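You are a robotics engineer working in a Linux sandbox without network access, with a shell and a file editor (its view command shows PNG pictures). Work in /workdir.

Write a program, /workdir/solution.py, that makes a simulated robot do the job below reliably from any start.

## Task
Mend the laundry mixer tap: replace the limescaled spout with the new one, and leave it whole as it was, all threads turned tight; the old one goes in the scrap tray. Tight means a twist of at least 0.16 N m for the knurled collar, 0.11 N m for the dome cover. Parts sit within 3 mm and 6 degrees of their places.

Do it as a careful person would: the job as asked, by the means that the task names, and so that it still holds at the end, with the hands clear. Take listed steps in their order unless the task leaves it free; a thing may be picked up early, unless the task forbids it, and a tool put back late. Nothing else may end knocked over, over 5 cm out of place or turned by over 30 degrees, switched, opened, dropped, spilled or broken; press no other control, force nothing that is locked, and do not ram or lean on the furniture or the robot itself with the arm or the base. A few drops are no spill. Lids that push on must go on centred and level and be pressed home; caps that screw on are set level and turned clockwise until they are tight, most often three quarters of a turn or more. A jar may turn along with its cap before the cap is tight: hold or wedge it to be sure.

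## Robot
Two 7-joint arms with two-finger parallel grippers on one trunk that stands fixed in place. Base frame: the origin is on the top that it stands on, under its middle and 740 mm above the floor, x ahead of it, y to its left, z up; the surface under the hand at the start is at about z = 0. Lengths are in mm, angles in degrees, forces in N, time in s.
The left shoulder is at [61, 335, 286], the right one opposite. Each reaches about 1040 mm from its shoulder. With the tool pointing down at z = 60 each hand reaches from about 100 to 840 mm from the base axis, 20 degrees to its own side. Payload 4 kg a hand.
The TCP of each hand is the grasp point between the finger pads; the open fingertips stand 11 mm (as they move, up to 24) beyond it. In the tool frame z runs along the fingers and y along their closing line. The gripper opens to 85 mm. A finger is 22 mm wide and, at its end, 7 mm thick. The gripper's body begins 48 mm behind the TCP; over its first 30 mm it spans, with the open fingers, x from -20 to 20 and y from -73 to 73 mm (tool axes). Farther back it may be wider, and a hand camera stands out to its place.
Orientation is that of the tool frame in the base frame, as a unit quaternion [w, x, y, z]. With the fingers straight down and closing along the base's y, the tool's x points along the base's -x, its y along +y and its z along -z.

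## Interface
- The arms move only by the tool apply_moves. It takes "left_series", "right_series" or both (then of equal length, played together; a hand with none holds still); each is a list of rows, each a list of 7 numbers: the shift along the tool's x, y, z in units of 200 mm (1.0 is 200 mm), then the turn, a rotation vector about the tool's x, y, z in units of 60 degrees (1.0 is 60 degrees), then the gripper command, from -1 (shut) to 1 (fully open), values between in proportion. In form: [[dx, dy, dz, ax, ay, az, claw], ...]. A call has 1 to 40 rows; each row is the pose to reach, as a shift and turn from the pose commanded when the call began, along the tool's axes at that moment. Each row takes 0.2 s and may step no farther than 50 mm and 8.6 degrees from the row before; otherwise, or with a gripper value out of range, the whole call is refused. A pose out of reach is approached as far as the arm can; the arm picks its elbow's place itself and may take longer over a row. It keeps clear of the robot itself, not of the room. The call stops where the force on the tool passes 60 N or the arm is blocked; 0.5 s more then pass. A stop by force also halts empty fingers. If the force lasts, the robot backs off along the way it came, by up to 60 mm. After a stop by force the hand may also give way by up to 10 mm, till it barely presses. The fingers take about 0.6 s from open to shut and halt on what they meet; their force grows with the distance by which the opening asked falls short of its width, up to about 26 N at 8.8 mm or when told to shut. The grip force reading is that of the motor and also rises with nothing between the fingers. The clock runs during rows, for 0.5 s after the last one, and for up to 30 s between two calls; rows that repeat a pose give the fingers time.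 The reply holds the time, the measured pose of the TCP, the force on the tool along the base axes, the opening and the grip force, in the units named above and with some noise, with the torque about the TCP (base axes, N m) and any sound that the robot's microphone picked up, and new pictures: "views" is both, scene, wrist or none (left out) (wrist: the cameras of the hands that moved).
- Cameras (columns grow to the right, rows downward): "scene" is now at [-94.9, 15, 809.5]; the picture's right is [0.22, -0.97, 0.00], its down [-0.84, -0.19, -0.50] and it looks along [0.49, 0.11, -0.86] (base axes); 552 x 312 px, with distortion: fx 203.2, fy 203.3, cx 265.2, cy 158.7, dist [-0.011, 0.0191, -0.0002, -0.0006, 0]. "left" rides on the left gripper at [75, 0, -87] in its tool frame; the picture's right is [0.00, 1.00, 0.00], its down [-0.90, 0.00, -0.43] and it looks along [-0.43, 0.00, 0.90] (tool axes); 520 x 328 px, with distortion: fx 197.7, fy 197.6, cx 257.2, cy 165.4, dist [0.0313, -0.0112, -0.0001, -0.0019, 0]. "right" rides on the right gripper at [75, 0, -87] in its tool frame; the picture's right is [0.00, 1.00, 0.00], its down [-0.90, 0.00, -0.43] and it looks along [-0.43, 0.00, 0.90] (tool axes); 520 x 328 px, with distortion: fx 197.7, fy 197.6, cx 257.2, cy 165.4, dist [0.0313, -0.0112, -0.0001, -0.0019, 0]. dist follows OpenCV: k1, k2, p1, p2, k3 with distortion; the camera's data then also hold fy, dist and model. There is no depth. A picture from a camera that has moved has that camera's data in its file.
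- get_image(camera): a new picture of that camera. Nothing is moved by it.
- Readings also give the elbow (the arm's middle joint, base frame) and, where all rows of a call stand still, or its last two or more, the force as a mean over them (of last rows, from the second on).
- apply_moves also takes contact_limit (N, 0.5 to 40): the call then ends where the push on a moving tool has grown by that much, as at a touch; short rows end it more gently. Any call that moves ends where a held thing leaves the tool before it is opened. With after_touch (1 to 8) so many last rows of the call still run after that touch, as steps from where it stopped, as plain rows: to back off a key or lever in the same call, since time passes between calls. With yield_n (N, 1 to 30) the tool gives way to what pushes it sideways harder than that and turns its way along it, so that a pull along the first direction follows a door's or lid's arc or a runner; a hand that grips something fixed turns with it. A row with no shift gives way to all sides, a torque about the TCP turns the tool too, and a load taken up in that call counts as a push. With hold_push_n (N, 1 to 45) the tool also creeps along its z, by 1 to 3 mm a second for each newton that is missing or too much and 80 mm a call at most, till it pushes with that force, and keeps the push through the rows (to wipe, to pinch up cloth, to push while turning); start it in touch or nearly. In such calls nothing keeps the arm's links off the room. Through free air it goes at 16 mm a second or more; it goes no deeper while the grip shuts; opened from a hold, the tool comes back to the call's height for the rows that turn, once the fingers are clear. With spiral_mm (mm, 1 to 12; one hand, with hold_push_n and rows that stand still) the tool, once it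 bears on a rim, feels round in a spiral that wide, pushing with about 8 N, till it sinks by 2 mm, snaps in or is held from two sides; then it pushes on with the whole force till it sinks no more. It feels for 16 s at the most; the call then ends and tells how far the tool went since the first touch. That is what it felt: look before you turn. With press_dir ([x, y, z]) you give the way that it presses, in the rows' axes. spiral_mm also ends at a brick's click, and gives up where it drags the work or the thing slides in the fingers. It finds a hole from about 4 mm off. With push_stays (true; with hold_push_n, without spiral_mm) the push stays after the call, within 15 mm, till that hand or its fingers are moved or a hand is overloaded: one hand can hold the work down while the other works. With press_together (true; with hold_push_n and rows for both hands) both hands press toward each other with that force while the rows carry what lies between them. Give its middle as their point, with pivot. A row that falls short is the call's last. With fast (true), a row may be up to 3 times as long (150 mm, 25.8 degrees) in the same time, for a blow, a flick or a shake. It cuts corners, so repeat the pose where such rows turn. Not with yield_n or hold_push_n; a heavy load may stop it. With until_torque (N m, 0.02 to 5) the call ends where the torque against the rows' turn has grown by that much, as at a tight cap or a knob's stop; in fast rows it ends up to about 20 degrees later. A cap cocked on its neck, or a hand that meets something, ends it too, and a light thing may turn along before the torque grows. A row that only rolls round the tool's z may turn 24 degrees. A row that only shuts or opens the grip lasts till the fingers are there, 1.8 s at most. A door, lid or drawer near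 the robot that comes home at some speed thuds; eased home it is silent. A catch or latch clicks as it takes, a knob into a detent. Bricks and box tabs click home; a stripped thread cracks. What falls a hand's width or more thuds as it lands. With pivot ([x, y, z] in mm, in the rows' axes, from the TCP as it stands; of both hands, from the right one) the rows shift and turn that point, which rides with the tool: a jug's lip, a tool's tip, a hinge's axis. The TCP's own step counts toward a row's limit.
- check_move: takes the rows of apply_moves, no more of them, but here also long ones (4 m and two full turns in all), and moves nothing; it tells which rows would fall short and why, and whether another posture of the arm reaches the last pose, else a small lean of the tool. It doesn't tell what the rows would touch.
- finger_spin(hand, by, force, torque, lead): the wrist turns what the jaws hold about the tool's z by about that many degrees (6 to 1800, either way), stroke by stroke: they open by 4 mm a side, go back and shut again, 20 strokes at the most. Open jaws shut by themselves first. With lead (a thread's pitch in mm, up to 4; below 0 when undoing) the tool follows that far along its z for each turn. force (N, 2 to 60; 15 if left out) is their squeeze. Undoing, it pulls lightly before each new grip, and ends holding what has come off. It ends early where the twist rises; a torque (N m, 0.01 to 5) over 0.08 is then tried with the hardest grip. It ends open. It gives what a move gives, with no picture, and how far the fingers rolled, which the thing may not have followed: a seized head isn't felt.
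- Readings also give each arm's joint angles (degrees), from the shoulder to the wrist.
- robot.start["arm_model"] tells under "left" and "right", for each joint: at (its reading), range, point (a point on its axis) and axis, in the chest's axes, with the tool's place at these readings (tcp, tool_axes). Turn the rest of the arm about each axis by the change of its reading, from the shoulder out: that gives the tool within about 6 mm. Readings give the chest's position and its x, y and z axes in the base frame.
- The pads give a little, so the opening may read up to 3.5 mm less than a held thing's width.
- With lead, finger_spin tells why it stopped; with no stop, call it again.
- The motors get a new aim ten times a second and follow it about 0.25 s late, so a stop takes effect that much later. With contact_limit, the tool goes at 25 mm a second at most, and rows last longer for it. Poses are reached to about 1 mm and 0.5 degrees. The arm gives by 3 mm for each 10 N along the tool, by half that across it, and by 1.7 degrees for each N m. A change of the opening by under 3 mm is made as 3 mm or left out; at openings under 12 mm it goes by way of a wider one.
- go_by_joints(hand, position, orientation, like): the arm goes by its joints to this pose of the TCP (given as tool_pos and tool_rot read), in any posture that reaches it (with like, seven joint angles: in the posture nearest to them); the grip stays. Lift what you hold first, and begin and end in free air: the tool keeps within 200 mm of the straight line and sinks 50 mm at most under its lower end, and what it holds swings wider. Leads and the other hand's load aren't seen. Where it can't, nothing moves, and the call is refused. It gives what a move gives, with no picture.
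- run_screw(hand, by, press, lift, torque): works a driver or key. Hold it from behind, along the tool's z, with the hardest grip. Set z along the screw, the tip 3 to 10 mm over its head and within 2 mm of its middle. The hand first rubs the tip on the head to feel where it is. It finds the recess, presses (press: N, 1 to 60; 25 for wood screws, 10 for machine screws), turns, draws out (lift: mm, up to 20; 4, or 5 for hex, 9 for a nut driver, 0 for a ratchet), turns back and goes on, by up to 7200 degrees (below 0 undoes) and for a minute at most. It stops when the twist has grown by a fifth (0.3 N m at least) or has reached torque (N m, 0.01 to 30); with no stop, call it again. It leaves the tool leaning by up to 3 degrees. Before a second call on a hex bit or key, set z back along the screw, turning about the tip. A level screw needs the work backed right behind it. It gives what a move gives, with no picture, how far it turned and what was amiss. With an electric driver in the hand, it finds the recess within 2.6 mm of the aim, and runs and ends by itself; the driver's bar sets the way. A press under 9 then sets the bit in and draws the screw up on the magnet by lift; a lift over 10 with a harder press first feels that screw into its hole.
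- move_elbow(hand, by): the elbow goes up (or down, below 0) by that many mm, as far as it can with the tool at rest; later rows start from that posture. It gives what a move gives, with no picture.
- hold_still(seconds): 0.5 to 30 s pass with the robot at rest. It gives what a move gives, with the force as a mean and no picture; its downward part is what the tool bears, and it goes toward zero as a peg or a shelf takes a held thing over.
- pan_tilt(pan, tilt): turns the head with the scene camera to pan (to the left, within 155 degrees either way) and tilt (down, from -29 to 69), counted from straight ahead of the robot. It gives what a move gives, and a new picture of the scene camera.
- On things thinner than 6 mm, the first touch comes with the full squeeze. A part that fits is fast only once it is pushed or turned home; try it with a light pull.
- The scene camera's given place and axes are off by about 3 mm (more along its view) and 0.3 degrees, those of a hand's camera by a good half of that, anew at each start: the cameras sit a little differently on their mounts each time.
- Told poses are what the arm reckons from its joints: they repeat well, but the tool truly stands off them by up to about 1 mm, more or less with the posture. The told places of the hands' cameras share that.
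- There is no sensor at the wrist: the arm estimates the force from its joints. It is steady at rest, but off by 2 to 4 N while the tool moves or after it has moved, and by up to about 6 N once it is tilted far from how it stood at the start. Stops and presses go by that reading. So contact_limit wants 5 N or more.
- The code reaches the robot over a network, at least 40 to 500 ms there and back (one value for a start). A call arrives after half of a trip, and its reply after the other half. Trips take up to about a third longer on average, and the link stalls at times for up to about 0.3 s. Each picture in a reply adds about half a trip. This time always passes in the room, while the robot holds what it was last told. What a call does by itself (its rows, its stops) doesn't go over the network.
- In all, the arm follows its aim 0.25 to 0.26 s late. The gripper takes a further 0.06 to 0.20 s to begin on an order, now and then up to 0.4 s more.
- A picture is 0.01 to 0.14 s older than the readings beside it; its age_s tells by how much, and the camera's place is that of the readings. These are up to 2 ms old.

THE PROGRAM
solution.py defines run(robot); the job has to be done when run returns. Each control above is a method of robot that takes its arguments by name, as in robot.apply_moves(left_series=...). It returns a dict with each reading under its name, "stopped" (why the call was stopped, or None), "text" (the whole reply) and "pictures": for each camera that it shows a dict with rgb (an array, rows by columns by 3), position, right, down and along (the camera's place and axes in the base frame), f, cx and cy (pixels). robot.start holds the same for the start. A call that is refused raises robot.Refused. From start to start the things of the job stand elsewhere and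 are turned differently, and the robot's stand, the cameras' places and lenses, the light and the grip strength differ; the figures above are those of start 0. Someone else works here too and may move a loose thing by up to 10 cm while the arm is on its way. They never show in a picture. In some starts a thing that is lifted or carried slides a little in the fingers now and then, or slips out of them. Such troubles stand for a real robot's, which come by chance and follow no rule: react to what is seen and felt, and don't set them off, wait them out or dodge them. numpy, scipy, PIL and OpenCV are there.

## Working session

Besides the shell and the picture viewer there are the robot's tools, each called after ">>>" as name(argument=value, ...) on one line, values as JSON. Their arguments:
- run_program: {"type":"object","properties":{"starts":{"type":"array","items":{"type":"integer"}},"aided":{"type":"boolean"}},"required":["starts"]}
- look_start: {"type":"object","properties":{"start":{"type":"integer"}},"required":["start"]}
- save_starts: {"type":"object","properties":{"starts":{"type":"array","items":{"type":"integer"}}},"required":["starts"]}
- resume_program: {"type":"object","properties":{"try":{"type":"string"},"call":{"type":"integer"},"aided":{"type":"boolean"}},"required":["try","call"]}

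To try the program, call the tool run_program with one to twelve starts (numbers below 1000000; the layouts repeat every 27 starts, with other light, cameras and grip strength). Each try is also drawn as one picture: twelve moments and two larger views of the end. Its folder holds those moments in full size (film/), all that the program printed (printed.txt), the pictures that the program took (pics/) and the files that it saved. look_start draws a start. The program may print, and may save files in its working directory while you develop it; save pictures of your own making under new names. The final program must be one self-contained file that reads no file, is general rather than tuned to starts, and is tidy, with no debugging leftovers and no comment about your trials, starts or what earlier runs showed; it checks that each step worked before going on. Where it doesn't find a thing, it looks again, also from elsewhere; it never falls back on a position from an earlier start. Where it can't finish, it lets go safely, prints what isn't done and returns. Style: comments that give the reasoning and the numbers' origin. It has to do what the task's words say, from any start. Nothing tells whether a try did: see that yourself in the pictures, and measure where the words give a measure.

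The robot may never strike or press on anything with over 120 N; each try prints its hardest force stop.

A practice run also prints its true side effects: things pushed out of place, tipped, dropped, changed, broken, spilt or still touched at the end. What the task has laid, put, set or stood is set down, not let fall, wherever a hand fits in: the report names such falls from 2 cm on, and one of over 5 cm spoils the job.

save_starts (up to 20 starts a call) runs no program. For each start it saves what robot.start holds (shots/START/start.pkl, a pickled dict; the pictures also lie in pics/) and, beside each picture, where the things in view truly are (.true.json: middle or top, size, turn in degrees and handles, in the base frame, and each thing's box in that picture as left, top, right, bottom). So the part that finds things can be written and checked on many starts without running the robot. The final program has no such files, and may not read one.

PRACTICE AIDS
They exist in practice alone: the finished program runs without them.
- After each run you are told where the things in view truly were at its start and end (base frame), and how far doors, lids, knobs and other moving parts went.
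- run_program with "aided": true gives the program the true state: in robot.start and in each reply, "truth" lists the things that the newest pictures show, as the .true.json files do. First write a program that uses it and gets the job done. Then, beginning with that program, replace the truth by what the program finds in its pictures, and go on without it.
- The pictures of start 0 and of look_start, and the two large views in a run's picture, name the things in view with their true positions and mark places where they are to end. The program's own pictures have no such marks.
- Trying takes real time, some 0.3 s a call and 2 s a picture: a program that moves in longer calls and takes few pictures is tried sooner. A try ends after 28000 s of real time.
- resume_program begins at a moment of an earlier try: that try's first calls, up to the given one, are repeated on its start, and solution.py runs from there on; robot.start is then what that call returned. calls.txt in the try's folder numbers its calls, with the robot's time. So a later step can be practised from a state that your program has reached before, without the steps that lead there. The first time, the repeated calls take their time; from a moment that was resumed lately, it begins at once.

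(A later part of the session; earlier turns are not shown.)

```bash
cd /workdir && cat src/a_head.py src/c_arm.py
```

```text
"""Mend the laundry mixer tap.

The tap is a stack on one upright axis: from the top a snap-on handle, a screwed dome cover, a
screwed collar, a loose glide ring and the spout's sleeve. The program takes the four small parts
off and lays them on free spots, puts the old spout in the tray, slides the new one on, and builds
the stack up again. Things are found by matching their outlines to edges in the pictures; heights
and tightness are felt. Whatever slips out of the fingers is sought, set upright and taken again.

Lengths are in mm, angles in degrees, forces in N. The table top is z = 0. Sizes of the tap and its
parts are measured on the things themselves; those of the robot come from its description.
"""
import contextlib
import functools
import itertools
from dataclasses import dataclass

import cv2
import numpy as np
from scipy.spatial.transform import Rotation

UP = np.array([0.0, 0.0, 1.0])
CAMERA_OFFSET = 75.0    # of a hand's camera, along the tool's x
WRIST = 310.0           # from the TCP back to the wrist joint, by the arm's model
PLATE_TOP = 50.0        # the tap stands in the middle of a plate of 150 x 210
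SLEEVE = 52.0           # length of a spout's sleeve
SLEEVE_ON_TAP = 78.5    # height of a seated spout's lower rim
SLEEVE_ON_STAND = 20.0
STEM_TOP = 189.0        # the square stem is the top of the bare tap
TRAY_FLOOR = 4.0        # the tray is 270 x 160 with walls 28 high
PITCH = 1.3             # of both threads
CLEAR_Z = 250.0         # a TCP this high has its fingertips above the handle, which ends at 210
LOOK_Z = 300.0          # and this high above the standing leaflet, which ends at 265
SPOUT_Z = 260.0         # a spout carried this high has its sleeve 20 above the stem
PLAY = 22.0             # by how much the jaws stand wider than what they come down round
SLIDE = 9.0             # how far a thing may have slid in the fingers and still count as seated


class Trouble(Exception):
    """A step did not work."""


class Lost(Trouble):
    """A thing is no longer where it was, and has to be sought round the given place."""

    def __init__(self, text, near):
        super().__init__(text)
        self.near = near


# ---------------------------------------------------------------- geometry

def wrap(angle):
    return (angle + 180.0) % 360.0 - 180.0


def along(heading):
    a = np.radians(heading)
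    return np.array([np.cos(a), np.sin(a), 0.0])


def heading_of(v):
    return float(np.degrees(np.arctan2(v[1], v[0])))


def at(xy, z):
    return np.array([xy[0], xy[1], z], float)


def apart(a, b):
    """Distance as seen from above."""
    return np.linalg.norm((a - b)[..., :2], axis=-1)


def best(options):
    """The option whose first item, its merit, is highest."""
    return max(options, key=lambda option: option[0])


def turned(rotvec):
    return Rotation.from_rotvec(rotvec, degrees=True).as_matrix()


def rotvec_of(R):
    return Rotation.from_matrix(R).as_rotvec(degrees=True)


def tip_length(opening):
    """How far the fingertips stand beyond the TCP: they swing on links of 57 mm, from 11 when open to 24."""
    return np.sqrt(57.15 ** 2 - (opening / 2 - 5.3) ** 2) - 32.2


@dataclass
class Pose:
    p: np.ndarray
    R: np.ndarray

    @staticmethod
    def level(p, heading=0.0):
        return Pose(np.asarray(p, float), turned(heading * UP))

    def __matmul__(self, other):
        return Pose(self.p + self.R @ other.p, self.R @ other.R)

    def inverse(self):
        return Pose(-self.R.T @ self.p, self.R.T)

    def place(self, points):
        return self.p + np.asarray(points, float) @ self.R.T

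    def raised_to(self, z):
        return Pose(at(self.p, z), self.R)

    def shifted(self, by):
        return Pose(self.p + by, self.R)

    def spun(self, angle):
        """Turned on the spot about the vertical."""
        return Pose(self.p, turned(angle * UP) @ self.R)

    @property
    def heading(self):
        return heading_of(self.R[:, 0])

    @property
    def tilt(self):
        return float(np.degrees(np.arccos(np.clip(self.R[2, 2], -1, 1))))

    @property
    def rest(self):
        """Height and attitude alone, without place and heading."""
        return Pose(self.p * UP, self.spun(-self.heading).R)


def flat(z):
    return Pose.level(z * UP)


def tool_axes(heading, lean=(0, 0, 0)):
    """The tool pointing down with its camera toward the heading, then leaned by a rotation vector."""
    x = along(heading)
    return np.column_stack([x, np.cross(-UP, x), -UP]) @ turned(lean)


def heading_and_lean(R):
    """The inverse of tool_axes."""
    axis = np.cross(-UP, R[:, 2])
    size = np.linalg.norm(axis)
    lean = axis / max(size, 1e-9) * np.degrees(np.arctan2(size, -R[2, 2]))
    upright = turned(-lean) @ R
    return heading_of(upright[:, 0]), upright.T @ lean


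def hand(p, heading, lean=(0, 0, 0)):
    return Pose(np.asarray(p, float), tool_axes(heading, lean))


def camera_over(p, z, heading):
    """The tool pose that has the camera straight above p, where a wrong height does not shift what it sees."""
    return hand(at(p, z) - CAMERA_OFFSET * along(heading), heading)


# ---------------------------------------------------------------- one arm

class Arm:
    """Moves in the base frame. The pose last commanded is kept as aim, heading and lean.

    The heading is not wrapped: the last joint turns 175 degrees either way from the bearing, the
    direction from the shoulder to the tool, so the way round to a new heading matters.
    """

    def __init__(self, robot, side):
        self.robot, self.side = robot, side
        self.sign = 1 if side == "left" else -1
        self.shoulder = np.array([61.0, 335.0 * self.sign, 286.0])
        self.holding = None                         # the opening at which it took what it holds
        self.mount, self.axis = np.zeros(6), None   # its camera's correction, and the tap's axis as it sees it
        self.read(robot.start)
        self.claw = min(1.0, self.opening / 42.5 - 1)
        self.take_bearings()

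    def read(self, reply):
        def get(key):
            return np.array(reply[f"{self.side}_{key}"], float)

        w, x, y, z = get("tool_rot")
        self.R = Rotation.from_quat([x, y, z, w]).as_matrix()
        self.pos, self.force, self.moment = get("tool_pos"), get("ft_force"), get("moment")
        self.joints, self.opening, self.text = get("joint angles"), float(get("opening")), reply["text"]

    def adopt(self):
        """Take the measured pose as the commanded one, as the robot does after a stop."""
        self.aim = self.pos.copy()
        heading, self.lean = heading_and_lean(self.R)
        self.heading += wrap(heading - self.heading)

    def take_bearings(self):
        self.heading = self.bearing(self.pos) - self.sign * self.joints[6]
        self.adopt()

    def check_hold(self):
        if self.holding and (self.opening < 0.6 * self.holding or "left the tool" in self.text):
            self.holding = None
            raise Lost("it slipped out of the fingers", self.pos)

    @property
    def pose(self):
        return Pose(self.pos, self.R)

    @property
    def sideways(self):
        return np.linalg.norm(self.lean) > 40

    def bearing(self, p):
        return heading_of(p - self.shoulder)

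    def unwound(self, pose):
        heading, lean = heading_and_lean(pose.R)
        bearing = self.bearing(pose.p)
        return pose.p, bearing + wrap(heading - bearing), lean

    def roll(self, pose):
        return abs(self.unwound(pose)[1] - self.bearing(pose.p))

    def trespass(self, p):
        """How far a place lies within 300 mm of the other arm's shoulder. The robot stops at about 150 from it."""
        return np.maximum(300 - apart(p, self.shoulder * [1, -1, 1]), 0)

    def strain(self, pose):
        """0 for an easy pose, infinite out of reach. The wrist gets from 245 to 730 mm away from the shoulder."""
        span = np.linalg.norm(pose.p - WRIST * pose.R[:, 2] - self.shoulder)
        strain = abs(span - 480) / 240 + (self.roll(pose) / 160) ** 3 + (self.trespass(pose.p) / 100) ** 3
        return strain if 256 < span < 715 else np.inf

    def within_reach(self, p):
        """The nearest place at that height which a tool pointing down reaches, away from the arm's own foot."""
        farthest = np.sqrt(710 ** 2 - (p[2] + WRIST - self.shoulder[2]) ** 2)
        return at(self.shoulder, p[2]) + np.clip(apart(p, self.shoulder), 220, farthest) * along(self.bearing(p))

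    def reachable(self, pose):
        return pose if np.isfinite(self.strain(pose)) else Pose(self.within_reach(pose.p), pose.R)

    def reaches(self, route):
        """Whether the robot itself says that it can follow these poses."""
        stations = [(self.aim, self.heading, self.lean)]
        for pose in route:
            last, goal = stations[-1], self.unwound(pose)
            n = int(abs(goal[1] - last[1]) // 60) + 1
            stations += [self._between(last, goal, k / n) for k in range(1, n + 1)]
        try:
            return "fall short" not in self.robot.check_move(**self._rows(stations[1:]))["text"]
        except self.robot.Refused:
            return False

    @staticmethod
    def _between(a, b, share):
        return tuple(u + share * (v - u) for u, v in zip(a, b))

    def _rows(self, stations):
        back, rows, turn = tool_axes(self.heading, self.lean).T, [], np.zeros(3)
        for p, heading, lean in stations:
            last, turn = turn, rotvec_of(back @ tool_axes(heading, lean))
            if np.linalg.norm(turn - last) > 180:       # past half a turn the rotation vector has to keep its way round
                turn *= 1 - 360 / np.linalg.norm(turn)
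            rows.append([*(back @ (p - self.aim) / 200), *(turn / 60), self.claw])
        return {self.side + "_series": rows}

    def _play(self, stations, **options):
        reply = self.robot.apply_moves(**self._rows(stations), **options)
        self.read(reply)
        start, (self.aim, self.heading, self.lean) = self.aim, stations[-1]
        stop = reply["stopped"] or ("out of reach" if "out of reach" in self.text else None)
        way = self.aim - start
        if stop and "on the row's line" in self.text and way @ way > 0.01:
            self.aim = start + way * ((self.pos - start) @ way) / (way @ way)
        elif stop:
            self.adopt()
        self.check_hold()
        return stop

    def astray(self):
        """Off its aim with no push to explain it: a hand that gives way after a stop takes the kept aim along."""
        return np.linalg.norm(self.pos - self.aim) > 3.5 and np.linalg.norm(self.force) < 6

    def move(self, p=None, heading=None, lean=None, step=35.0, turn=8.0, **options):
        """A straight move in rows of at most step mm and turn degrees. Gives why it stopped early, or None."""
        start = (self.aim, self.heading, self.lean)
        goal = tuple(old if new is None else new for old, new in zip(start, (p, heading, lean)))
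        angle = abs(goal[1] - self.heading) + np.linalg.norm(goal[2] - self.lean)
        n = max(1, int(np.ceil(max(np.linalg.norm(goal[0] - self.aim) / step, angle / turn))))
        speeds = np.r_[0.3, 0.7, np.ones(n - 1), 0.7, 0.3] if step > 15 and n > 1 else np.ones(n)
        stations = [self._between(start, goal, share) for share in np.cumsum(speeds) / speeds.sum()]
        per_call = int(min(40, 170 * n / max(angle, 1.0)))      # a row's rotation vector has to stay under 180
        for k in range(0, len(stations), per_call):
            stop = self._play(stations[k:k + per_call], **options)
            if stop:
                return stop
        if self.astray():       # perhaps it only lags
            self._play([goal])
        if not self.astray():
            return None
        LOG('ASTRAY', np.round(self.pos - self.aim, 1))
        self.aim = self.pos.copy()
        return self._play([self._between((self.aim, *goal[1:]), goal, share) for share in (0.3, 0.7, 1)], **options)

    def go(self, pose):
        stop = self.move(*self.unwound(pose))
        if stop:
            raise Trouble(f"the {self.side} arm did not arrive: {stop}")
        self.aim = self.aim + 0.15 * (self.pos - self.aim)      # so that the kept aim cannot drift from the robot's

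    def rise(self, z):
        """Straight up, and toward the shoulder only where the reach runs out, once the low things are passed."""
        goal = self.reachable(Pose(at(self.aim, z), self.R)).p
        for p in [at(self.aim, min(z, 120))] * int(apart(goal, self.aim) > 0) + [goal]:
            if self.aim[2] < p[2] - 1 and self.move(p):
                raise Trouble(f"the {self.side} arm could not rise")

    def lift_elbow(self):
        """The elbow sinks sideways as the wrist turns to and fro; high up it is clear of the room."""
        if abs(self.joints[2]) > 45:
            self.read(self.robot.move_elbow(hand=self.side, by=250))
            self.check_hold()

    def travel(self, pose, z=CLEAR_Z):
        """Up to z, across, and down to the pose. A hand that comes from higher up crosses above the leaflet."""
        self.rise(z)
        self.lift_elbow()
        self.go(self.reachable(pose.raised_to(max(z, pose.p[2], min(self.aim[2], LOOK_Z)))))
        self.lift_elbow()
        if np.linalg.norm(pose.p - self.aim) > 1:
            self.go(pose)

    def swing(self, pose):
        """Turn the tool far by the joints, which keeps the elbow up. In one go it would sag more than is allowed."""
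        start, end = (self.aim, self.heading, self.lean), self.unwound(pose)
        for share in (0, 0.5, 1):       # the first step only untwists the arm
            tool = hand(*self._between(start, end, share))
            x, y, z, w = Rotation.from_matrix(tool.R).as_quat()
            like = [-self.sign * self.bearing(tool.p - WRIST * tool.R[:, 2]), 10, 0, 100, 0, 70, 0]
            goal = {"position": list(tool.p), "orientation": [w, x, y, z], "like": like}
            for _ in range(3):      # the robot's search for a way does not always find one
                with contextlib.suppress(self.robot.Refused):
                    self.read(self.robot.go_by_joints(hand=self.side, **goal))
                    break
            else:
                self.go(tool)
            self.take_bearings()
            self.check_hold()

    def line_up(self, pose):
        """Come down the last 8 mm to a pose, taking out on the way what the arm stands off sideways."""
        p, heading, lean = self.unwound(pose)
        self.move(p + 8 * UP, self.heading + wrap(heading - self.heading), lean, step=12)
        for above in (4.0, 0.0):
            self.move(p + above * UP - at(self.pos - self.aim, 0), step=12)

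    def lower(self, z, step=2.0):
        """Down to z or till something bears, and gives the height. A brush stops a call too, so it tries again."""
        for _ in range(12):
            before = self.pos[2]
            self.move(at(self.aim, z), step=step, contact_limit=7)
            self.aim[2], step = self.pos[2], min(step, 2.0)
            if self.pos[2] < z + 1 or before - self.pos[2] < 1:
                break
        return self.pos[2]

    def wriggle(self):
        """Feel round for the bore with a thing that bears on an edge."""
        self._play([(self.aim, self.heading, self.lean)] * 2, hold_push_n=10, spiral_mm=3,
                   press_dir=list(self.R.T @ -UP))
        self.adopt()

    def look(self):
        return View(self.robot.get_image(camera=self.side)["pictures"][self.side], self.opening, self.mount)

    def jaws(self, opening):
        self.holding = None
        self.claw = float(np.clip(opening / 42.5 - 1, -1, 1))
        self._play([(self.aim, self.heading, self.lean)])

    def grasp(self, width, slack=3.5):
        """Shut the jaws, and tell whether they hold something that wide; the pads give by up to 3.5 mm."""
        self.jaws(0)
        self.holding = self.opening if abs(self.opening - width) < slack else None
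        return bool(self.holding)
```

```bash
cd /workdir && sed -n 1,400p src/d_job.py
```

```text
# ---------------------------------------------------------------- room

class Obstacle:
    """Something with a top, and a distance to it as seen from above."""

    def room(self, points, R, width=48):
        """What a hand leaves free beside it as it comes down to these points and shuts on something that wide."""
        discs = [(0, 0, -60, 45), (0, 0, -150, 45), (CAMERA_OFFSET, 0, -60, 30)]      # tool x, y, z, and radius
        for side in (-1, 1):    # fingertips, shut and open; then fingers and knuckles
            discs += [(x, side * (opening / 2 + 4), 25, 7) for x in (-5, 5) for opening in (width, width + PLAY)]
            discs += [(0, side * ((width + PLAY) / 2 + 15), -10, 14), (0, side * 53, -35, 22)]
        room = np.full(points.shape[:-1], 100.0)
        for *offset, radius in discs:
            centres = points + R @ offset
            room = np.where(centres[..., 2] < self.top + 5, np.minimum(room, self.distance(centres) - radius), room)
        return room


@dataclass
class Block(Obstacle):
    pose: Pose
    back: float
    front: float
    half_width: float
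    top: float
    rounding: float = 0     # a margin all round

    def distance(self, points):
        local = (points - self.pose.p) @ turned(self.pose.heading * UP)
        dx = np.maximum(np.maximum(self.back - local[..., 0], local[..., 0] - self.front), 0)
        return np.hypot(dx, np.maximum(abs(local[..., 1]) - self.half_width, 0)) - self.rounding


class Clutter(Obstacle):
    """All that is neither bare table nor a known thing. It is taken to be as high as the leaflet."""
    top = 270.0

    def __init__(self, views, centre, known):
        self.chart = Chart(centre, 600, 5.0)
        covered = self.chart.blend(views, woodness, 0) < 0.45
        covered &= np.min([block.distance(self.chart.points) for block in known], axis=0) > 30
        covered = cv2.morphologyEx(covered.astype(np.uint8), cv2.MORPH_OPEN, np.ones((4, 4)))
        self.distances = cv2.distanceTransform(1 - covered, cv2.DIST_L2, 5) * self.chart.cell

    def distance(self, points):
        cells = (points - self.chart.points[0, 0])[..., 1::-1] / self.chart.cell
        return View.read(self.distances, cells.reshape(-1, 2)).reshape(points.shape[:-1])


def footprint(thing, pose):
    return Block(pose, 0, max(0, thing.length - 20), 0, pose.p[2] + thing.height, rounding=25)


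# ---------------------------------------------------------------- the job

class Job:
    def __init__(self, robot):
        self.robot = robot
        self.arms = [Arm(robot, "left"), Arm(robot, "right")]
        self.arm = self.worker = self.arms[0]       # the arm over the table, and the one chosen for the small parts
        self.tap = self.tray = self.stand = self.clutter = None
        self.before = []                # pictures of the untouched scene
        self.laid = {}                  # poses of the loose things
        self.load = None                # the thing that is carried, the rest to lay it in, and the grip
        self.stray = None               # where to seek the thing in work, while its pose is not known
        self.misses = []                # pinches that found nothing: the thing's place, the arm and its fingertips
        self.unfit = []                 # spots that turned out not to be free, or not to serve
        self.inverted = False           # whether the collar, whose faces look alike, was felt to be upside down

    def steps(self):
        return [("find the tap, the tray and the new spout", self.survey, None),
                *((f"take off the {part.name}", self.remove, part) for part in PARTS),
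                ("put the old spout in the tray", self.scrap, OLD_SPOUT),
                ("fit the new spout", self.fit_spout, NEW_SPOUT),
                *((f"put back the {part.name}", self.refit, part) for part in (RING, COLLAR, DOME)),
                ("set the spout straight and put back the handle", self.finish, HANDLE)]

    def insist(self, step, thing):
        """Do a step. After a trouble let go, find again what has strayed, and begin the step anew."""
        for attempt in range(10):
            try:
                if attempt:
                    self.let_go()
                if self.stray is not None:
                    self.recover(thing)
                step(thing)
                return True
            except (Trouble, self.robot.Refused) as trouble:
                print(f"{thing.name if thing else 'survey'}: {trouble}")
                LOG('TROUBLE', thing and thing.name, repr(trouble))
                if isinstance(trouble, Lost):
                    self.stray = trouble.near
        return False

    def let_go(self):
        for arm in self.arms:
            if arm.sideways:
                self.park(arm)
        if self.load and self.arm.holding:
            self.stray = self.lay_down(over=Clutter.top).p
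        self.load = None
        self.arm.jaws(self.arm.opening + PLAY)
        self.arm.rise(LOOK_Z)

    def withdraw(self):
        for _ in range(3):
            with contextlib.suppress(Trouble, self.robot.Refused):
                self.let_go()
                self.park(self.arm)
                return

    # ---- finding the way about

    def park(self, arm):
        """High at its own side, where the other arm has the 200 mm of room that the robot keeps."""
        place = np.array([300.0, 440.0 * arm.sign, 420.0])
        if arm.sideways:
            arm.swing(hand(place, arm.bearing(place)))
        else:
            arm.travel(hand(place, arm.bearing(place)), z=max(arm.aim[2], 330))

    def use(self, arm):
        if arm is not self.arm:
            self.park(self.arm)
        self.arm = arm
        if arm.axis is not None:
            self.tap = Pose(arm.axis, self.tap.R)
        return arm

    def circle(self, centre, z, turns=(-120, 0, 120), out=0):
        """Pictures from several headings, with the camera so far out from the centre."""
        arm, views = self.arm, []
        for heading in arm.bearing(centre) + np.array(turns) * (1 if arm.heading < arm.bearing(centre) else -1):
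            pose = camera_over(centre + out * along(heading), z, heading)
            with contextlib.suppress(Trouble):      # a picture from short of its place serves as well
                arm.travel(Pose(arm.within_reach(pose.p), pose.R), z if views or not out else LOOK_Z)
            views.append(arm.look())
        return views

    def look_with(self, place):
        """Take the arm that gets round a place most easily, with its fingers out of the picture's middle."""
        def effort(arm):
            return abs(apart(place, arm.shoulder) - 430) + 3 * arm.trespass(place) - 100 * (arm is self.arm)

        self.use(min(self.arms, key=effort)).jaws(85)
        return self.arm

    def surround(self, place):
        """A place from three sides, so that heights show and the tap hides nothing from all of them."""
        self.look_with(place)
        return self.circle(place, LOOK_Z, out=110)

    def places(self, near):
        """Where to look: near the given place, then all over the table. Each look covers 170 mm round it."""
        places = [at((x, y), 0) for x in (150, 400, 650) for y in range(-500, 501, 250)]
        return [np.clip(near, (120, -550, 0), (700, 550, 0))] + sorted(places, key=lambda p: apart(p, near))

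    def hunt(self, name, find, near):
        for place in self.places(near):
            found = find(self.surround(place), place, 170)
            if found is not None:
                return found
        raise Trouble(f"cannot find the {name}")

    def fit_plate(self, views, plate):
        """Seen from opposite headings, an error of the camera's mount shifts the plate both ways and so shows.

        A large error needs a long reach, but a long reach may catch on a shadow: the best of three fits counts.
        """
        outline = screwed_plate_outline
        _, plate = search(views, outline, plate.p, 25, [flat(0)], plate.heading + np.arange(-6, 7), cell=1.5)[0]
        spreads = [4, 4, 0, 0, 0, 1], [2, 2, 2.5, 0.2, 0.2, 0.2]
        fits = [fit(views, outline, plate, *spreads, np.geomspace(reach, 1.5, reach + 1)) for reach in (3, 7, 12)]
        plate, support, mount = max(fits, key=lambda result: result[1])
        LOG('FITPLATE', round(support, 2), plate, np.round(mount, 2))
        if support < 0.58:
            return None
        self.arm.mount += mount
        return plate

    def sight_stem(self):
        """The parts have about 1 mm of play, and each arm is off by as much: each has to see the axis for itself."""
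        for z in (260, 240):
            if self.arm.axis is None:
                self.arm.jaws(85)
                views = self.circle(self.tap.p, z)
                self.fit_plate(views, self.tap)
                _, tap = search(views, stem_outline, self.tap.p, 6, [flat(0)], [self.tap.heading], cell=0.75)[0]
                tap, support, mount = fit(views, stem_outline, tap, [1, 1, 0, 0, 0, 0], [1, 1, 0, 0, 0, 0])
                LOG('STEM', self.arm.side, round(support, 2), tap, np.round(mount, 2))
                if support > 0.75:
                    self.tap, self.arm.axis = tap, tap.p
                    self.arm.mount += mount
        if self.arm.axis is None:
            raise Trouble("cannot see the tap's stem")

    def overviews(self):
        yield View(self.robot.get_image(camera="scene")["pictures"]["scene"])
        for pan, tilt in ((0, 60), (35, 55), (-35, 55), (0, 40)):
            yield View(self.robot.pan_tilt(pan=pan, tilt=tilt)["pictures"]["scene"])

    def survey(self, _):
        for arm in self.arms:
            self.park(arm)
        for overview in self.overviews():
            plate = find_plate([overview])
            if plate is not None:
                self.arm = min(self.arms, key=lambda arm: apart(arm.shoulder, plate.p))
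                self.before = self.circle(plate.p, 350, (-135, -45, 45, 135))
                plate = self.fit_plate(self.before, plate)
                if plate is not None:
                    break
                self.park(self.arm)
        else:
            raise Trouble("cannot find the tap")
        ends = plate.heading, plate.heading + 180      # lever and spout point along the plate's short side
        _, handle = search(self.before, handle_outline, plate.p, 2, [flat(HANDLE.seat)], ends)[0]
        self.tap = Pose(plate.p, handle.R)
        LOG('TAP', round(_, 2), self.tap)
        views = self.before + [overview]
        self.tray = find_tray(views, self.tap.p, 450) or self.hunt("scrap tray", find_tray, self.tap.p)
        glimpse = find_stand(self.before, self.tap.p, 400) or find_stand([overview], self.tap.p, 400) or self.tap
        self.stand = self.laid[NEW_SPOUT] = self.hunt("new spout", find_stand, glimpse.place([50, 0, 0]))
        self.clutter = Clutter(views, self.tap.p, self.blocks())
        self.worker = min(self.arms, key=self.labour)
        LOG('WORKER', self.worker.side)

    def blocks(self, without=None):
        """The plate, the tap and its spout; the stand, its peg and post; the tray's floor and walls; loose things."""
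        blocks = [Block(self.tap, -75, 75, 105, PLATE_TOP), Block(self.tap, -25, 25, 25, 210),
                  Block(self.tap, 0, 182, 12, 210), Block(self.stand, -45, 182, 40, 25),
                  Block(self.stand, -17, 17, 17, 43), Block(self.stand, 152, 182, 20, 50),
                  Block(self.tray, -135, 135, 80, TRAY_FLOOR)]
        for side in (-1, 1):
            blocks += [Block(self.tray, 133 * side - 2, 133 * side + 2, 80, 28),
                       Block(self.tray @ Pose.level([0, 78 * side, 0]), -135, 135, 2, 28)]
        blocks += [footprint(thing, pose) for thing, pose in self.laid.items() if thing is not without]
        return blocks + [self.clutter] * bool(self.clutter)

    def choose_spot(self, arm, thing, tool, blocks):
        """The cost and place of the best spot to lay a thing, with the tool's pose given from that place.

        The cost is the way from the tap in mm, plus surcharges for the ends of the arm's reach, the
        nearness of the robot's own trunk and other arm, a turned wrist, and less than 25 mm of room.
        """
        points = Chart(self.tap.p, 450, 10.0).points.reshape(-1, 3)
        points = points[(abs(apart(points, arm.shoulder) - 475) < 195) & (points[:, 0] > 100)]
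        bearings = np.array([arm.bearing(p) for p in points])
        effort = (apart(points, self.tap.p) + 3 * np.maximum(abs(apart(points, arm.shoulder) - 470) - 120, 0)
                  + 3 * np.maximum(260 - apart(points, 0), 0) + 6 * arm.trespass(points))
        room = np.min([block.room(points + tool.p[2] * UP, tool_axes(heading))
                       for block in blocks for heading in range(0, 360, 45)], axis=0)
        options = []
        for heading in range(0, 360, 30):
            origins = points - at(turned(heading * UP) @ tool.p, 0)
            free = np.min([room] + [block.distance(origins + r * along(heading)) - 30
                                    for block in blocks for r in range(0, thing.length, 42)], axis=0)
            turn = np.maximum(*(abs(wrap(heading + held.heading - bearings)) for held in (tool, thing.grip)))
            cost = effort + 0.3 * turn + 8 * np.maximum(25 - free, 0) + 1e4 * ((free < 3) | (turn > 100))
            options.append((-cost.min(), Pose.level(origins[cost.argmin()], heading)))
        gain, spot = best(options)
        return -gain, spot

    def labour(self, arm):
        """What it would cost this arm to take the handle and to lay out all four parts."""
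        total, blocks = 300 * arm.strain(self.on_tap(HANDLE) @ HANDLE.grip), self.blocks()
        for part in PARTS:
            cost, spot = self.choose_spot(arm, part, part.grip, blocks)
            blocks.append(footprint(part, spot))
            total += cost
        return total

    # ---- taking and laying

    def on_tap(self, thing):
        return self.tap.raised_to(thing.seat)

    def take(self, tool, width, lead=20.0):
        """Down round a thing, feeling the way, and shut the jaws on it."""
        self.arm.line_up(tool.shifted(lead * UP))
        return self.arm.lower(tool.p[2], step=4) < tool.p[2] + 2.5 and self.arm.grasp(width)

    def lift(self, thing, grip, z):
        """Draw a thing up gently; once it is free it counts as carried. A spout weighs 4 of the 14 N."""
        self.load = None
        self.laid.pop(thing, None)
        if self.arm.move(at(self.arm.aim, z), step=4, contact_limit=14):
            raise Trouble("it does not come free")
        attitude = (self.arm.pose @ grip.inverse()).rest.R
        self.load = thing, Pose(thing.depth(attitude) * UP, attitude), grip

    def lay_down(self, over=STEM_TOP):
        """Carry the load over things that high to a free spot, and let go only once the table bears it."""
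        arm, (thing, rest, grip) = self.arm, self.load
        cost, spot = self.choose_spot(arm, thing, rest @ grip, self.blocks() + self.unfit)
        if cost > 1e4:
            raise Trouble("there is no free spot for it")
        tool = spot @ rest @ grip
        arm.travel(tool.shifted(30 * UP), z=over + 20 + tool.p[2])
        gap = arm.lower(tool.p[2] - 20) - tool.p[2]
        LOG('LAID', thing.name, round(gap, 1), spot)
        if gap > 2 * SLIDE:
            self.unfit.append(footprint(thing, spot))
            raise Trouble("something is in the way on the table")
        arm.jaws(arm.opening + 18)
        self.load = None
        arm.rise(100)
        return spot @ rest

    def approach(self, thing, pose):
        """The best (merit, arm, tool pose) for taking an upright thing; the merit is about the room in mm."""
        blocks, options = self.blocks(without=thing), []
        for turn in np.arange(0, 360, 360 if thing.length else 15):
            tool = pose.spun(turn) @ thing.grip
            stations = [tool, camera_over(pose.p, tool.p[2] + 90, tool.heading)]
            room = min(20, *(block.room(station.p, station.R, thing.width) for block in blocks for station in stations))
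            stations += [self.on_tap(thing) @ thing.grip] * (thing is HANDLE)
            for arm in self.arms:
                if max(arm.roll(station) for station in stations) < 165:
                    strain = max(arm.strain(station) for station in stations)
                    options.append((room - strain + 2 * (arm is self.worker), arm, tool))
        return best(options + [(-np.inf, self.worker, tool)])

    def look_at(self, thing):
        """Bring a laid thing's pose up to date: someone may have moved it."""
        pose = find_again(self.arm.look(), thing, self.laid[thing])
        if pose is None:
            raise Lost("it no longer lies where it was", self.laid[thing].p)
        self.laid[thing] = pose
        return pose

    def slide_on(self, thing, grip, z):
        """Lower a thing on the tap till the TCP is at about z, and give by how much it ends above that.

        Where it hangs up, feel round for the bore for as long as that gains anything. A round part that
        then stays under 14 mm has slid far in the fingers; it is round the tap and cannot fall off.
        """
        arm, start, gaps = self.arm, self.arm.aim[2], [np.inf] * 2
        while True:
            gaps.append(arm.lower(z - 8, step=3) - z)
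            LOG('SEAT', round(gaps[-1], 1), np.round(arm.force, 1))
            if gaps[-1] < (SLIDE if len(gaps) == 3 or thing.length else 14):
                arm.jaws(max(thing.width + 14, 45))
                self.load = None
                return gaps[-1]
            if gaps[-3] - gaps[-1] < 8:
                break
            arm.wriggle()
        self.lift(thing, grip, start)
        raise Trouble("it does not go on")

    # ---- the small parts

    def grip_on_tap(self, part, roll=0):
        """The handle is taken in line with its lever, a round part with the wrist rolled from its middle."""
        tool = self.on_tap(part) @ part.grip
        return tool if part.length else hand(tool.p, self.arm.bearing(tool.p) + roll)

    def unscrew(self, part):
        """In strokes of a third of a turn, rising with the thread. A free part follows a short pull."""
        arm = self.arm
        start, z = arm.heading, arm.aim[2]
        for stroke in range(1, 3 * part.turns + 7):
            if arm.move(at(arm.aim, z + stroke * PITCH / 3), start + 120, turn=12, step=10):
                raise Trouble("it does not turn")
            if stroke >= 3 * part.turns - 1:
                low = arm.pos[2]
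                arm.move(arm.aim + 2.5 * UP)
                if arm.pos[2] - low > 1.5:
                    return
                arm.move(arm.aim - 2.5 * UP)
            arm.jaws(part.width + 14)
            arm.move(heading=start, turn=12, step=10)
            arm.lift_elbow()
            if not arm.grasp(part.width):
                raise Trouble("the fingers lost it")
        raise Trouble("it does not come off its thread")

    def take_off(self, part):
        """Tells whether the part was on the tap."""
        arm = self.use(self.worker)
        if part is not HANDLE:
            self.sight_stem()
        tool = self.grip_on_tap(part, -60 * bool(part.turns))
        arm.travel(tool.raised_to(CLEAR_Z))
        arm.jaws(part.width + PLAY)
        if not self.take(tool, part.width):
            return False
        if part.turns:
            self.unscrew(part)
        if part is HANDLE:      # its snap lets go at up to 19 N, within a few mm
            arm.move(arm.aim + 12 * UP, step=1)
        self.lift(part, part.grip, STEM_TOP + 20 + part.grip_z)
        return True

    def remove(self, part):
        if part not in self.laid:
            if not self.take_off(part):
                raise Lost("the fingers did not find it on the tap", self.tap.p)
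            self.laid[part] = self.lay_down()
```

```bash
cd /workdir && sed -n 401,800p src/d_job.py
```

```text
    def pick_up(self, part):
        _, arm, tool = self.approach(part, self.laid[part])
        self.use(arm)
        self.sight_stem()
        arm.jaws(part.width + PLAY)
        arm.travel(camera_over(tool.p, part.grip_z + 90, tool.heading))
        pose = self.look_at(part)
        tool = pose @ part.grip if part.length else hand(at(pose.p, part.grip_z), tool.heading)
        arm.go(tool.shifted(90 * UP))
        arm.go(tool.shifted(45 * UP))
        if apart(self.look_at(part).p, pose.p) > 5 or not self.take(tool, part.width):
            raise Lost("the fingers did not find it", pose.p)
        self.lift(part, part.grip, part.grip_z + 20)

    def tighten(self, part):
        """Clockwise in strokes of a third of a turn, till two of them have met 0.3 N m, about twice what is asked.

        A moving arm's reading is rough, so a stop by torque is only the cue to go on in small steps. At rest
        it is still off by up to 0.3 N m, so the twist is taken as what the reading falls by when the jaws open.
        """
        arm, start, idle, proofs = self.arm, self.arm.heading, 0.0, 0
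        for stroke in range(3 * part.turns + 10):
            z = part.seat + part.grip_z + max(0.0, (part.turns - stroke / 3) * PITCH)
            arm.move(at(self.tap.p, z), start, turn=12, step=10)
            arm.lift_elbow()
            if not arm.grasp(part.width):
                raise Trouble("the fingers lost it")
            resists = arm.move(at(self.tap.p, z - PITCH / 3), start - 120, turn=12, step=10, until_torque=0.3)
            for _ in range(10 * bool(resists)):
                arm.move(heading=arm.heading - 4)
                if arm.moment[2] > idle + 0.42 or arm.heading < start - 140:    # weak pads slip at about 0.45
                    break
            loaded = arm.moment[2]
            arm.jaws(part.width + 14)
            idle = arm.moment[2]
            LOG('TIGHT', part.name, stroke, bool(resists), round(loaded - idle, 2), idle, round(arm.heading - start))
            proofs += bool(resists and loaded - idle > 0.3)
            if proofs == 2:
                break
        if stroke < 3 * part.turns - 2:
            raise Trouble("it jammed before the end of its thread")
        return proofs > 0

    def press_home(self):
        """The handle snaps on at about 23 N, more than the pads hold by friction: press with the shut fingers."""
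        arm = self.arm
        arm.rise(CLEAR_Z)
        arm.jaws(0)
        arm.line_up(hand(at(self.tap.p, 235), arm.heading))
        arm.lower(210)
        for _ in range(14):
            if "snap" in arm.text or arm.force[2] > 40:
                break
            arm.move(arm.aim - 1.5 * UP)
        snapped = "snap" in arm.text
        LOG('SNAP', arm.force, arm.pos, snapped)
        arm.rise(LOOK_Z)
        arm.jaws(85)
        if not snapped:
            raise Trouble("it did not snap on")

    def refit(self, part):
        self.remove(part)       # after a failed attempt it is still on the tap
        self.pick_up(part)
        tool, high = self.grip_on_tap(part, 60 * bool(part.turns)), STEM_TOP + 20 + part.grip_z
        self.arm.travel(tool.raised_to(high), z=high)
        self.arm.line_up(tool.raised_to(high - 11))
        DEV(self, part.name)
        gap = self.slide_on(part, part.grip, tool.p[2] + part.turns * PITCH)
        sunk = part is COLLAR and gap < -3      # upside down it slides past its 4 mm of thread
        if part.turns and (sunk or not self.tighten(part)):
            self.inverted = part is COLLAR
            raise Lost("it does not take the thread", self.tap.p)
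        if part is HANDLE:
            self.press_home()

    # ---- the spouts

    def plan_spout(self, source, goals):
        """The arm, grip and goal for carrying a spout with the least strain that the robot confirms."""
        options = []
        for arm, roll, goal in itertools.product(self.arms, range(-24, 25, 6), goals):
            start, end = source @ tube_grip(roll), goal @ tube_grip(roll)
            route = [start.raised_to(SPOUT_Z), start, start.raised_to(SPOUT_Z), end.raised_to(SPOUT_Z), end]
            cost = max(arm.strain(pose) for pose in route) + abs(roll) / 12 - 0.3 * (arm is self.arm)
            options.append((cost, arm, roll, goal, route))
        for cost, arm, roll, goal, route in sorted(options, key=lambda option: option[0]):
            if np.isfinite(cost) and self.use(arm).reaches(route):
                LOG('PLAN', arm.side, roll, round(cost, 2), goal)
                self.sight_stem()
                return tube_grip(roll), goal
        self.unfit.append(footprint(NEW_SPOUT, source))
        raise Lost("neither arm can carry it from where it lies", source.p)

    def take_spout(self, spout, grip):
        """From where it lies, or else off the tap, and up till its sleeve is clear of the stem."""
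        arm, pose = self.arm, self.laid.get(spout) or self.on_tap(spout)
        arm.jaws(50)
        arm.travel((pose @ grip).raised_to(SPOUT_Z), z=SPOUT_Z)
        if spout in self.laid:
            arm.go((self.look_at(spout) @ grip).shifted(80 * UP))
            pose = self.look_at(spout)
        if not self.take(pose @ grip, spout.width, lead=35):
            raise Lost("the fingers did not find it", pose.p)
        self.lift(spout, grip, SPOUT_Z - 15)

    def in_tray(self):
        """The old spout as it lies by itself, with its middle in the tray's middle, either way round."""
        rest = OLD_SPOUT.rests()[0].shifted([-85, 0, 0])
        return [self.tray @ Pose.level(0 * UP, end) @ rest for end in (0, 180)]

    def scrap(self, spout):
        grip, goal = self.plan_spout(self.laid.get(spout) or self.on_tap(spout), self.in_tray())
        arm = self.arm
        self.take_spout(spout, grip)
        arm.travel((goal @ grip).raised_to(SPOUT_Z), z=SPOUT_Z)
        self.tray = find_tray([arm.look(), next(self.overviews())], self.tray.p, 130) or self.tray
        goal = min(self.in_tray(), key=lambda pose: abs(wrap(pose.heading - goal.heading)))
        tool = goal @ grip
        arm.travel(tool.shifted(45 * UP), z=SPOUT_Z)
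        gap = arm.lower(tool.p[2] - 15) - tool.p[2]
        LOG('TRAYZ', round(gap, 1))
        if gap > 2 * SLIDE:
            self.tray = find_tray([arm.look(), next(self.overviews())], self.tray.p, 130) or self.tray
            raise Trouble("it met something above the tray's floor")
        arm.jaws(45)
        self.load, self.laid[spout] = None, goal
        arm.rise(CLEAR_Z)
        self.tray = self.hunt("scrap tray", find_tray, self.tray.p)
        if max(Block(self.tray, -135, 135, 80, 0).distance(goal.place([[-24, 0, 0], [182, 0, 40]]))) > 0:
            raise Lost("it does not lie in the tray", goal.p)

    def held_spout(self, grip):
        """The grip as it truly is, from the sleeve's rims in the hand's camera: the spout may have slid and tilted."""
        view, expected = self.arm.look(), self.arm.pose @ grip.inverse()
        rests = [flat(expected.p[2] + dz) for dz in range(-12, 7, 2)]
        _, pose = search([view], sleeve_outline, expected.p, 6, rests, cell=0.5)[0]
        pose, support, _ = fit([view], sleeve_outline, Pose(pose.p, expected.R), [1, 1, 2, 0, 0, 0])
        LOG('SLEEVE', round(support, 2), np.round((expected.inverse() @ pose).p, 1))
        if support < 0.45:
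            return grip
        _, foot = search([view], bore_outline, pose.p, 7, [flat(pose.p[2])], cell=0.5)[0]
        foot, support, _ = fit([view], bore_outline, foot, [1, 1, 4, 0, 0, 0])
        LOG('BORE', round(support, 2), np.round(expected.R.T @ (foot.p - pose.p), 1))
        if support > 0.65:      # a rolled hand does not see down the bore
            top = pose.place(SLEEVE * UP)
            R = turned(np.degrees(np.cross(pose.R[:, 2], at(top - foot.p, SLEEVE) / SLEEVE))) @ pose.R
            pose = Pose(top - SLEEVE * R[:, 2], R)
        return pose.inverse() @ self.arm.pose

    def fit_spout(self, spout):
        if spout not in self.laid:
            raise Lost("it is still on the tap from a failed attempt", self.tap.p)
        grip, _ = self.plan_spout(self.laid[spout], [self.on_tap(spout)])
        self.take_spout(spout, grip)
        seat = self.on_tap(spout)
        self.arm.travel((seat @ grip).raised_to(SPOUT_Z), z=SPOUT_Z)
        grip = self.held_spout(grip)
        self.arm.line_up(seat.raised_to(STEM_TOP - 10) @ grip)
        DEV(self, 'new spout')
        self.slide_on(spout, grip, (seat @ grip).p[2])
        self.arm.rise(CLEAR_Z)

    def straighten(self, spout):
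        """Turning the collar drags the spout round, and 2.2 degrees already put its middle 3 mm out of place.

        Jaws that shut where the tube belongs swing it back there, by up to 10 degrees at a time.
        """
        arm, seat = self.use(self.worker), self.on_tap(spout)
        grips = [hand(spout.pinch + 9 * UP, end) for end in (0, 180)]
        grip = min(grips, key=lambda grip: arm.strain(seat @ grip))
        for allowed in (0.5, 0.5, 1, 1, 1.5, 1.5, 1.5):
            arm.jaws(85)
            arm.travel(camera_over(seat.place([60, 0, 0]), CLEAR_Z, (seat @ grip).heading))
            headings = seat.heading + np.arange(-45, 45, 0.5)
            score, pose = search([arm.look()], tube_outline, seat.p, 0, [seat.rest], headings)[0]
            off = round(wrap(pose.heading - seat.heading), 1) * (score > 0.55)
            LOG('TURN', round(score, 2), round(off, 1))
            DEV(self, 'new spout')
            DEV(self, 'collar')
            if score > 0.55 and abs(off) <= allowed:
                return
            tool = seat.spun(off - np.clip(off, -10, 10)) @ grip
            arm.go(tool.raised_to(CLEAR_Z))
            if not self.take(tool, spout.width, lead=35):
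                raise Trouble("the fingers did not find its tube")
        raise Trouble("it does not stay straight")

    def finish(self, handle):
        """These two go together, since a handle that falls may knock the spout round again."""
        self.remove(handle)
        self.straighten(NEW_SPOUT)
        self.refit(handle)

    # ---- things that have strayed

    def borne(self, thing, pose):
        """Whether it could rest so: in a plain lie on the free table, or else on or against something."""
        points = pose.place(thing.outline(pose.R.T @ [0, 1e4, 1e4])[:, 0])
        tops = [block.top for block in self.blocks() if block.distance(points).min() < 10]
        return points[:, 2].min() < max(tops) + 10 if tops else bool(thing.lie(pose))

    def in_reach(self, p):
        """Whether a hand could get at a place, if need be leaning outward. The trunk and the fence are not."""
        return p[0] > 50 and apart(p, 0) > 90 and min(apart(p, arm.shoulder) for arm in self.arms) < 775

    def sightings(self, views, thing, centre, radius):
        """Poses in which the pictures may show a thing, as (merit, pose), the likeliest first.

        The merit is the support, less the support that the untouched scene gave to the same pose: so the
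        leaflet's drawings and the tray's corners do not count. The other loose things are left out.
        """
        known = [pose.place(np.outer(np.linspace(0, 1.4, 8), other.pinch)) for other, pose in self.laid.items()]
        homes = np.array([self.tap.p, self.stand.p])
        known = np.concatenate(known + [homes[:2 * (thing in PARTS)]])
        headings, cell = (range(0, 360, 5), 3.0) if thing.length else (range(0, 360, 45), 2.0)
        found, reaches = [], (5, 4, 3, 2, 1.5, 1.5)
        for _, pose in search(views, thing.outline, centre, radius, thing.any_rests(), headings, cell, count=5):
            ends = pose.place([0 * UP, thing.pinch])
            if thing is NEW_SPOUT and Block(self.tray, -135, 135, 80, 0).distance(ends).max() < 30:
                continue        # that is the old one
            if len(found) < 24 and self.in_reach(ends[1]) and (apart(ends[:, None], known) > 18).all():
                ground = PLATE_TOP * (pose.p[2] > 25 and self.blocks()[0].distance(ends).max() == 0)
                if not thing.lie(pose, ground):
                    pose = fit(views, thing.outline, pose, [4, 4, 6, 7, 7, 4], reaches=reaches)[0]
                lie = thing.lie(pose, ground)
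                if lie:
                    pose = Pose.level(at(pose.p, 0), pose.heading) @ lie
                    pose = fit(views, thing.outline, pose, [4, 4, 0, 0, 0, 4], reaches=reaches)[0]
                merit = thing.support(views, pose, end_hidden=thing not in PARTS and apart(pose.p, self.tap.p) < 12)
                merit *= 1 if colour_suits(views, thing, pose) else 0.7
                if apart(pose.p, homes).min() > 18:
                    merit -= max(0, thing.support(self.before, pose) - 0.15)
                merit += 0.08 * bool(lie) - 0.2 * (not self.borne(thing, pose))
                merit -= 0.1 * sum(apart(pose.p, miss) < 20 for miss, _, _ in self.misses)
                found.append((merit, pose))
        found.sort(key=lambda option: -option[0])
        LOG('SIGHT', thing.name, radius, ' | '.join('%.2f %s t%.0f' % (m, p, p.tilt) for m, p in found[:4]))
        return found

    def close_looks(self, thing, pose, middle):
        """From both sides, at 30 degrees and as low as there is room: upside down, a spout differs only in heights."""
        arm, blocks, views = self.look_with(middle), self.blocks() + [footprint(thing, pose)], []
        for turn in sorted(wrap(pose.heading + np.array([-120, -60, 60, 120]) - arm.bearing(middle))):
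            heading = arm.bearing(middle) + np.clip(turn, -150, 150)
            for z in (150, 200, 250, LOOK_Z):
                tool = camera_over(middle + 0.55 * (z + 87) * along(heading), z, heading)
                tool = Pose(arm.within_reach(tool.p), tool.R)
                if min(block.room(tool.p, tool.R, 85 - PLAY) for block in blocks) > 25:
                    break
            with contextlib.suppress(Trouble):
                arm.travel(tool, LOOK_Z)
            views.append(arm.look())
        return views

    def seek(self, thing, near):
        """Look from place to place, and at each likely sighting again from as low as there is room.

        From close by, a thing in full view has a merit of over 0.5. One that is half hidden has no
        more than a chance likeness may have, so it is only believed if nothing better shows anywhere.
        """
        examined, doubtful = [], [(0.35, None)]
        for place in self.places(near):
            for merit, pose in self.sightings(self.surround(place), thing, place, 170)[:3]:
                middle = pose.place(thing.middle)
                if merit < 0.33 or any(apart(middle, other) < 35 for other in examined):
                    continue
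                examined.append(middle)
                for merit, pose in self.sightings(self.close_looks(thing, pose, middle), thing, middle, 50)[:1]:
                    if merit > 0.5:
                        return pose
                    doubtful.append((merit - apart(pose.p, near) / 4000, pose))
        _, pose = best(doubtful)
        if pose is None:
            raise Lost("cannot find it", self.tap.p)
        return pose

    def pinch(self, thing, pose, overturned):
        """Take a thing as it lies, from above or leaning away from what stands near, as deep as its ground allows."""
        ground = pose.p[2] - thing.depth(pose.R)
        blocks = [block for block in self.blocks() if block.top > ground + 8]
        any_way = not thing.length and abs(pose.R[2, 2]) > 0.97
        turns, holds, options = range(0, 360, 10 if any_way else 180), thing.holds(overturned), []
        for turn, lean, (point, width, slack) in itertools.product(turns, (0, -12, 12), holds):
            R, spun = tool_axes(pose.heading + turn, (0, lean, 0)), pose.spun(turn * any_way)
            tool = Pose(spun.place(point) - (tip_length(width) - 12) * R[:, 2], R)
            tips = tool.place([[0, side * (width + PLAY) / 2, 25] for side in (-1, 1)])
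            rooms = np.array([block.room(tool.p, R, width) for block in blocks])
            crowding = np.maximum(12 - rooms, 0).sum() + 4 * np.maximum(-rooms, 0).sum()
            for arm in self.arms:
                cost = crowding + (abs(lean) + apart(point, holds[0][0])) / 3
                cost += 4 * arm.strain(tool) - 2 * (arm is self.arm)
                for _, other, missed in self.misses:
                    cost += 10 * (arm is other) + 40 * (apart(tips[:, None], missed).min() < 12)
                options.append((-cost, arm, tool, tips, spun, width, slack))
        merit, arm, tool, tips, pose, width, slack = best(options)
        LOG('PINCH', arm.side, np.round(merit), tool, np.round(heading_and_lean(tool.R)[1]))
        self.misses.append((pose.p, arm, tips))     # till it has worked
        if not np.isfinite(merit):
            raise Trouble("neither arm reaches it")
        self.use(arm).jaws(width + slack + PLAY - 3.5)
        arm.travel(arm.reachable(tool.raised_to(LOOK_Z)), z=LOOK_Z)
        if apart(arm.aim, tool.p) > 1:
            arm.go(tool.shifted(60 * UP))
        growth = tip_length(width) - tip_length(arm.opening) + 1.5      # the fingers reach farther as they shut
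        arm.lower(tool.p[2] + 25, step=5)
        down = arm.lower(tool.p[2] - growth) < tool.p[2] + 15
        arm.move(arm.aim + growth * UP)
        if not (down and arm.grasp(width, slack)):
            raise Trouble("the fingers did not find it")
        on_tap = apart(pose.p, self.tap.p) < 30
        self.lift(thing, pose.inverse() @ arm.pose, arm.aim[2] + (STEM_TOP + 10 - ground if on_tap else 50))
        self.misses = []

    def hand_over(self):
        """Set an overturned thing upright: the other hand takes it by its top, high over the table's middle."""
        giver, (thing, _, pinch) = self.arm, self.load
        taker, grip = self.arms[giver is self.arms[0]], thing.grip
        half = np.arccos(np.clip(pinch.R[:, 2] @ grip.R[:, 2], -1, 1)) / 2      # each hand leans in by that much
        ways = [[0, -arm.sign * np.sin(half), -np.cos(half)] for arm in (giver, taker)]
        R = Rotation.align_vectors([*ways, [1, 0, 0]], [pinch.R[:, 2], grip.R[:, 2], pinch.R[:, 0]],
                                   weights=[1, 1, 0.001])[0].as_matrix()
        meeting = Pose(np.array([400, 0, 450]) - R @ (pinch.p + grip.p) / 2, R)
        self.park(giver)
        taker.jaws(thing.width + PLAY)
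        for arm, tool in ((taker, meeting @ grip), (giver, meeting @ pinch)):
            arm.swing(tool.shifted(-110 * tool.R[:, 2]))
        giver.move((meeting @ pinch).p, step=15)
        goal = giver.pose @ pinch.inverse() @ grip
        taken = not taker.move(goal.p, step=4, contact_limit=10) and taker.grasp(thing.width)
        if taken:
            self.arm, self.load, self.inverted = taker, (thing, thing.rests()[0], grip), False
        leaver = giver if taken else taker
        leaver.jaws(leaver.opening + PLAY)
        leaver.move(leaver.aim - 110 * leaver.R[:, 2], step=15)
        self.park(leaver)
        self.park(self.arm)

    def recover(self, thing):
        """Find a thing that has strayed, and get it to lie upright where there is room to take it for work."""
        self.laid.pop(thing, None)
        if thing in PARTS and apart(self.stray, self.tap.p) < 150:      # chrome on chrome is better felt than seen
            if self.take_off(thing):
                self.stray = self.lay_down().p
            self.let_go()
        for _ in range(6):
            pose = self.seek(thing, self.stray)
            self.stray, lie = pose.p, thing.lie(pose)
            if lie and self.inverted:
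                lie = Pose(thing.height * UP, turned([180, 0, 0]))
                pose = pose @ lie
            upright, overturned = lie and lie.tilt < 45, lie and lie.tilt > 45
            LOG('FOUND', thing.name, pose, 'tilt %.0f' % pose.tilt, lie)
            DEV(self, thing.name, pose)
            way = np.linspace(pose.p, self.tap.p, 12)
            free = self.clutter.distance(way).min() > 40 and all(spot.distance(pose.p) > 0 for spot in self.unfit)
            if upright and free and self.approach(thing, pose)[0] > 3:
                self.laid[thing], self.stray, self.misses, self.unfit = pose, None, [], []
                if pose.p[2] > 15:      # a spout that high lies on its stand
                    self.stand = pose
                return
            self.pinch(thing, pose, overturned)
            if overturned:
                self.hand_over()
            else:
                self.unfit.append(footprint(thing, pose))
            self.stray = self.lay_down(over=Clutter.top).p
        raise Trouble("cannot get it to lie upright")


def run(robot):
    job = Job(robot)
    steps = job.steps()
    while steps and job.insist(*steps[0][1:]):
        steps.pop(0)
    job.withdraw()
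    print("Not done: " + "; ".join(step[0] for step in steps) if steps else "The tap is mended.")
```

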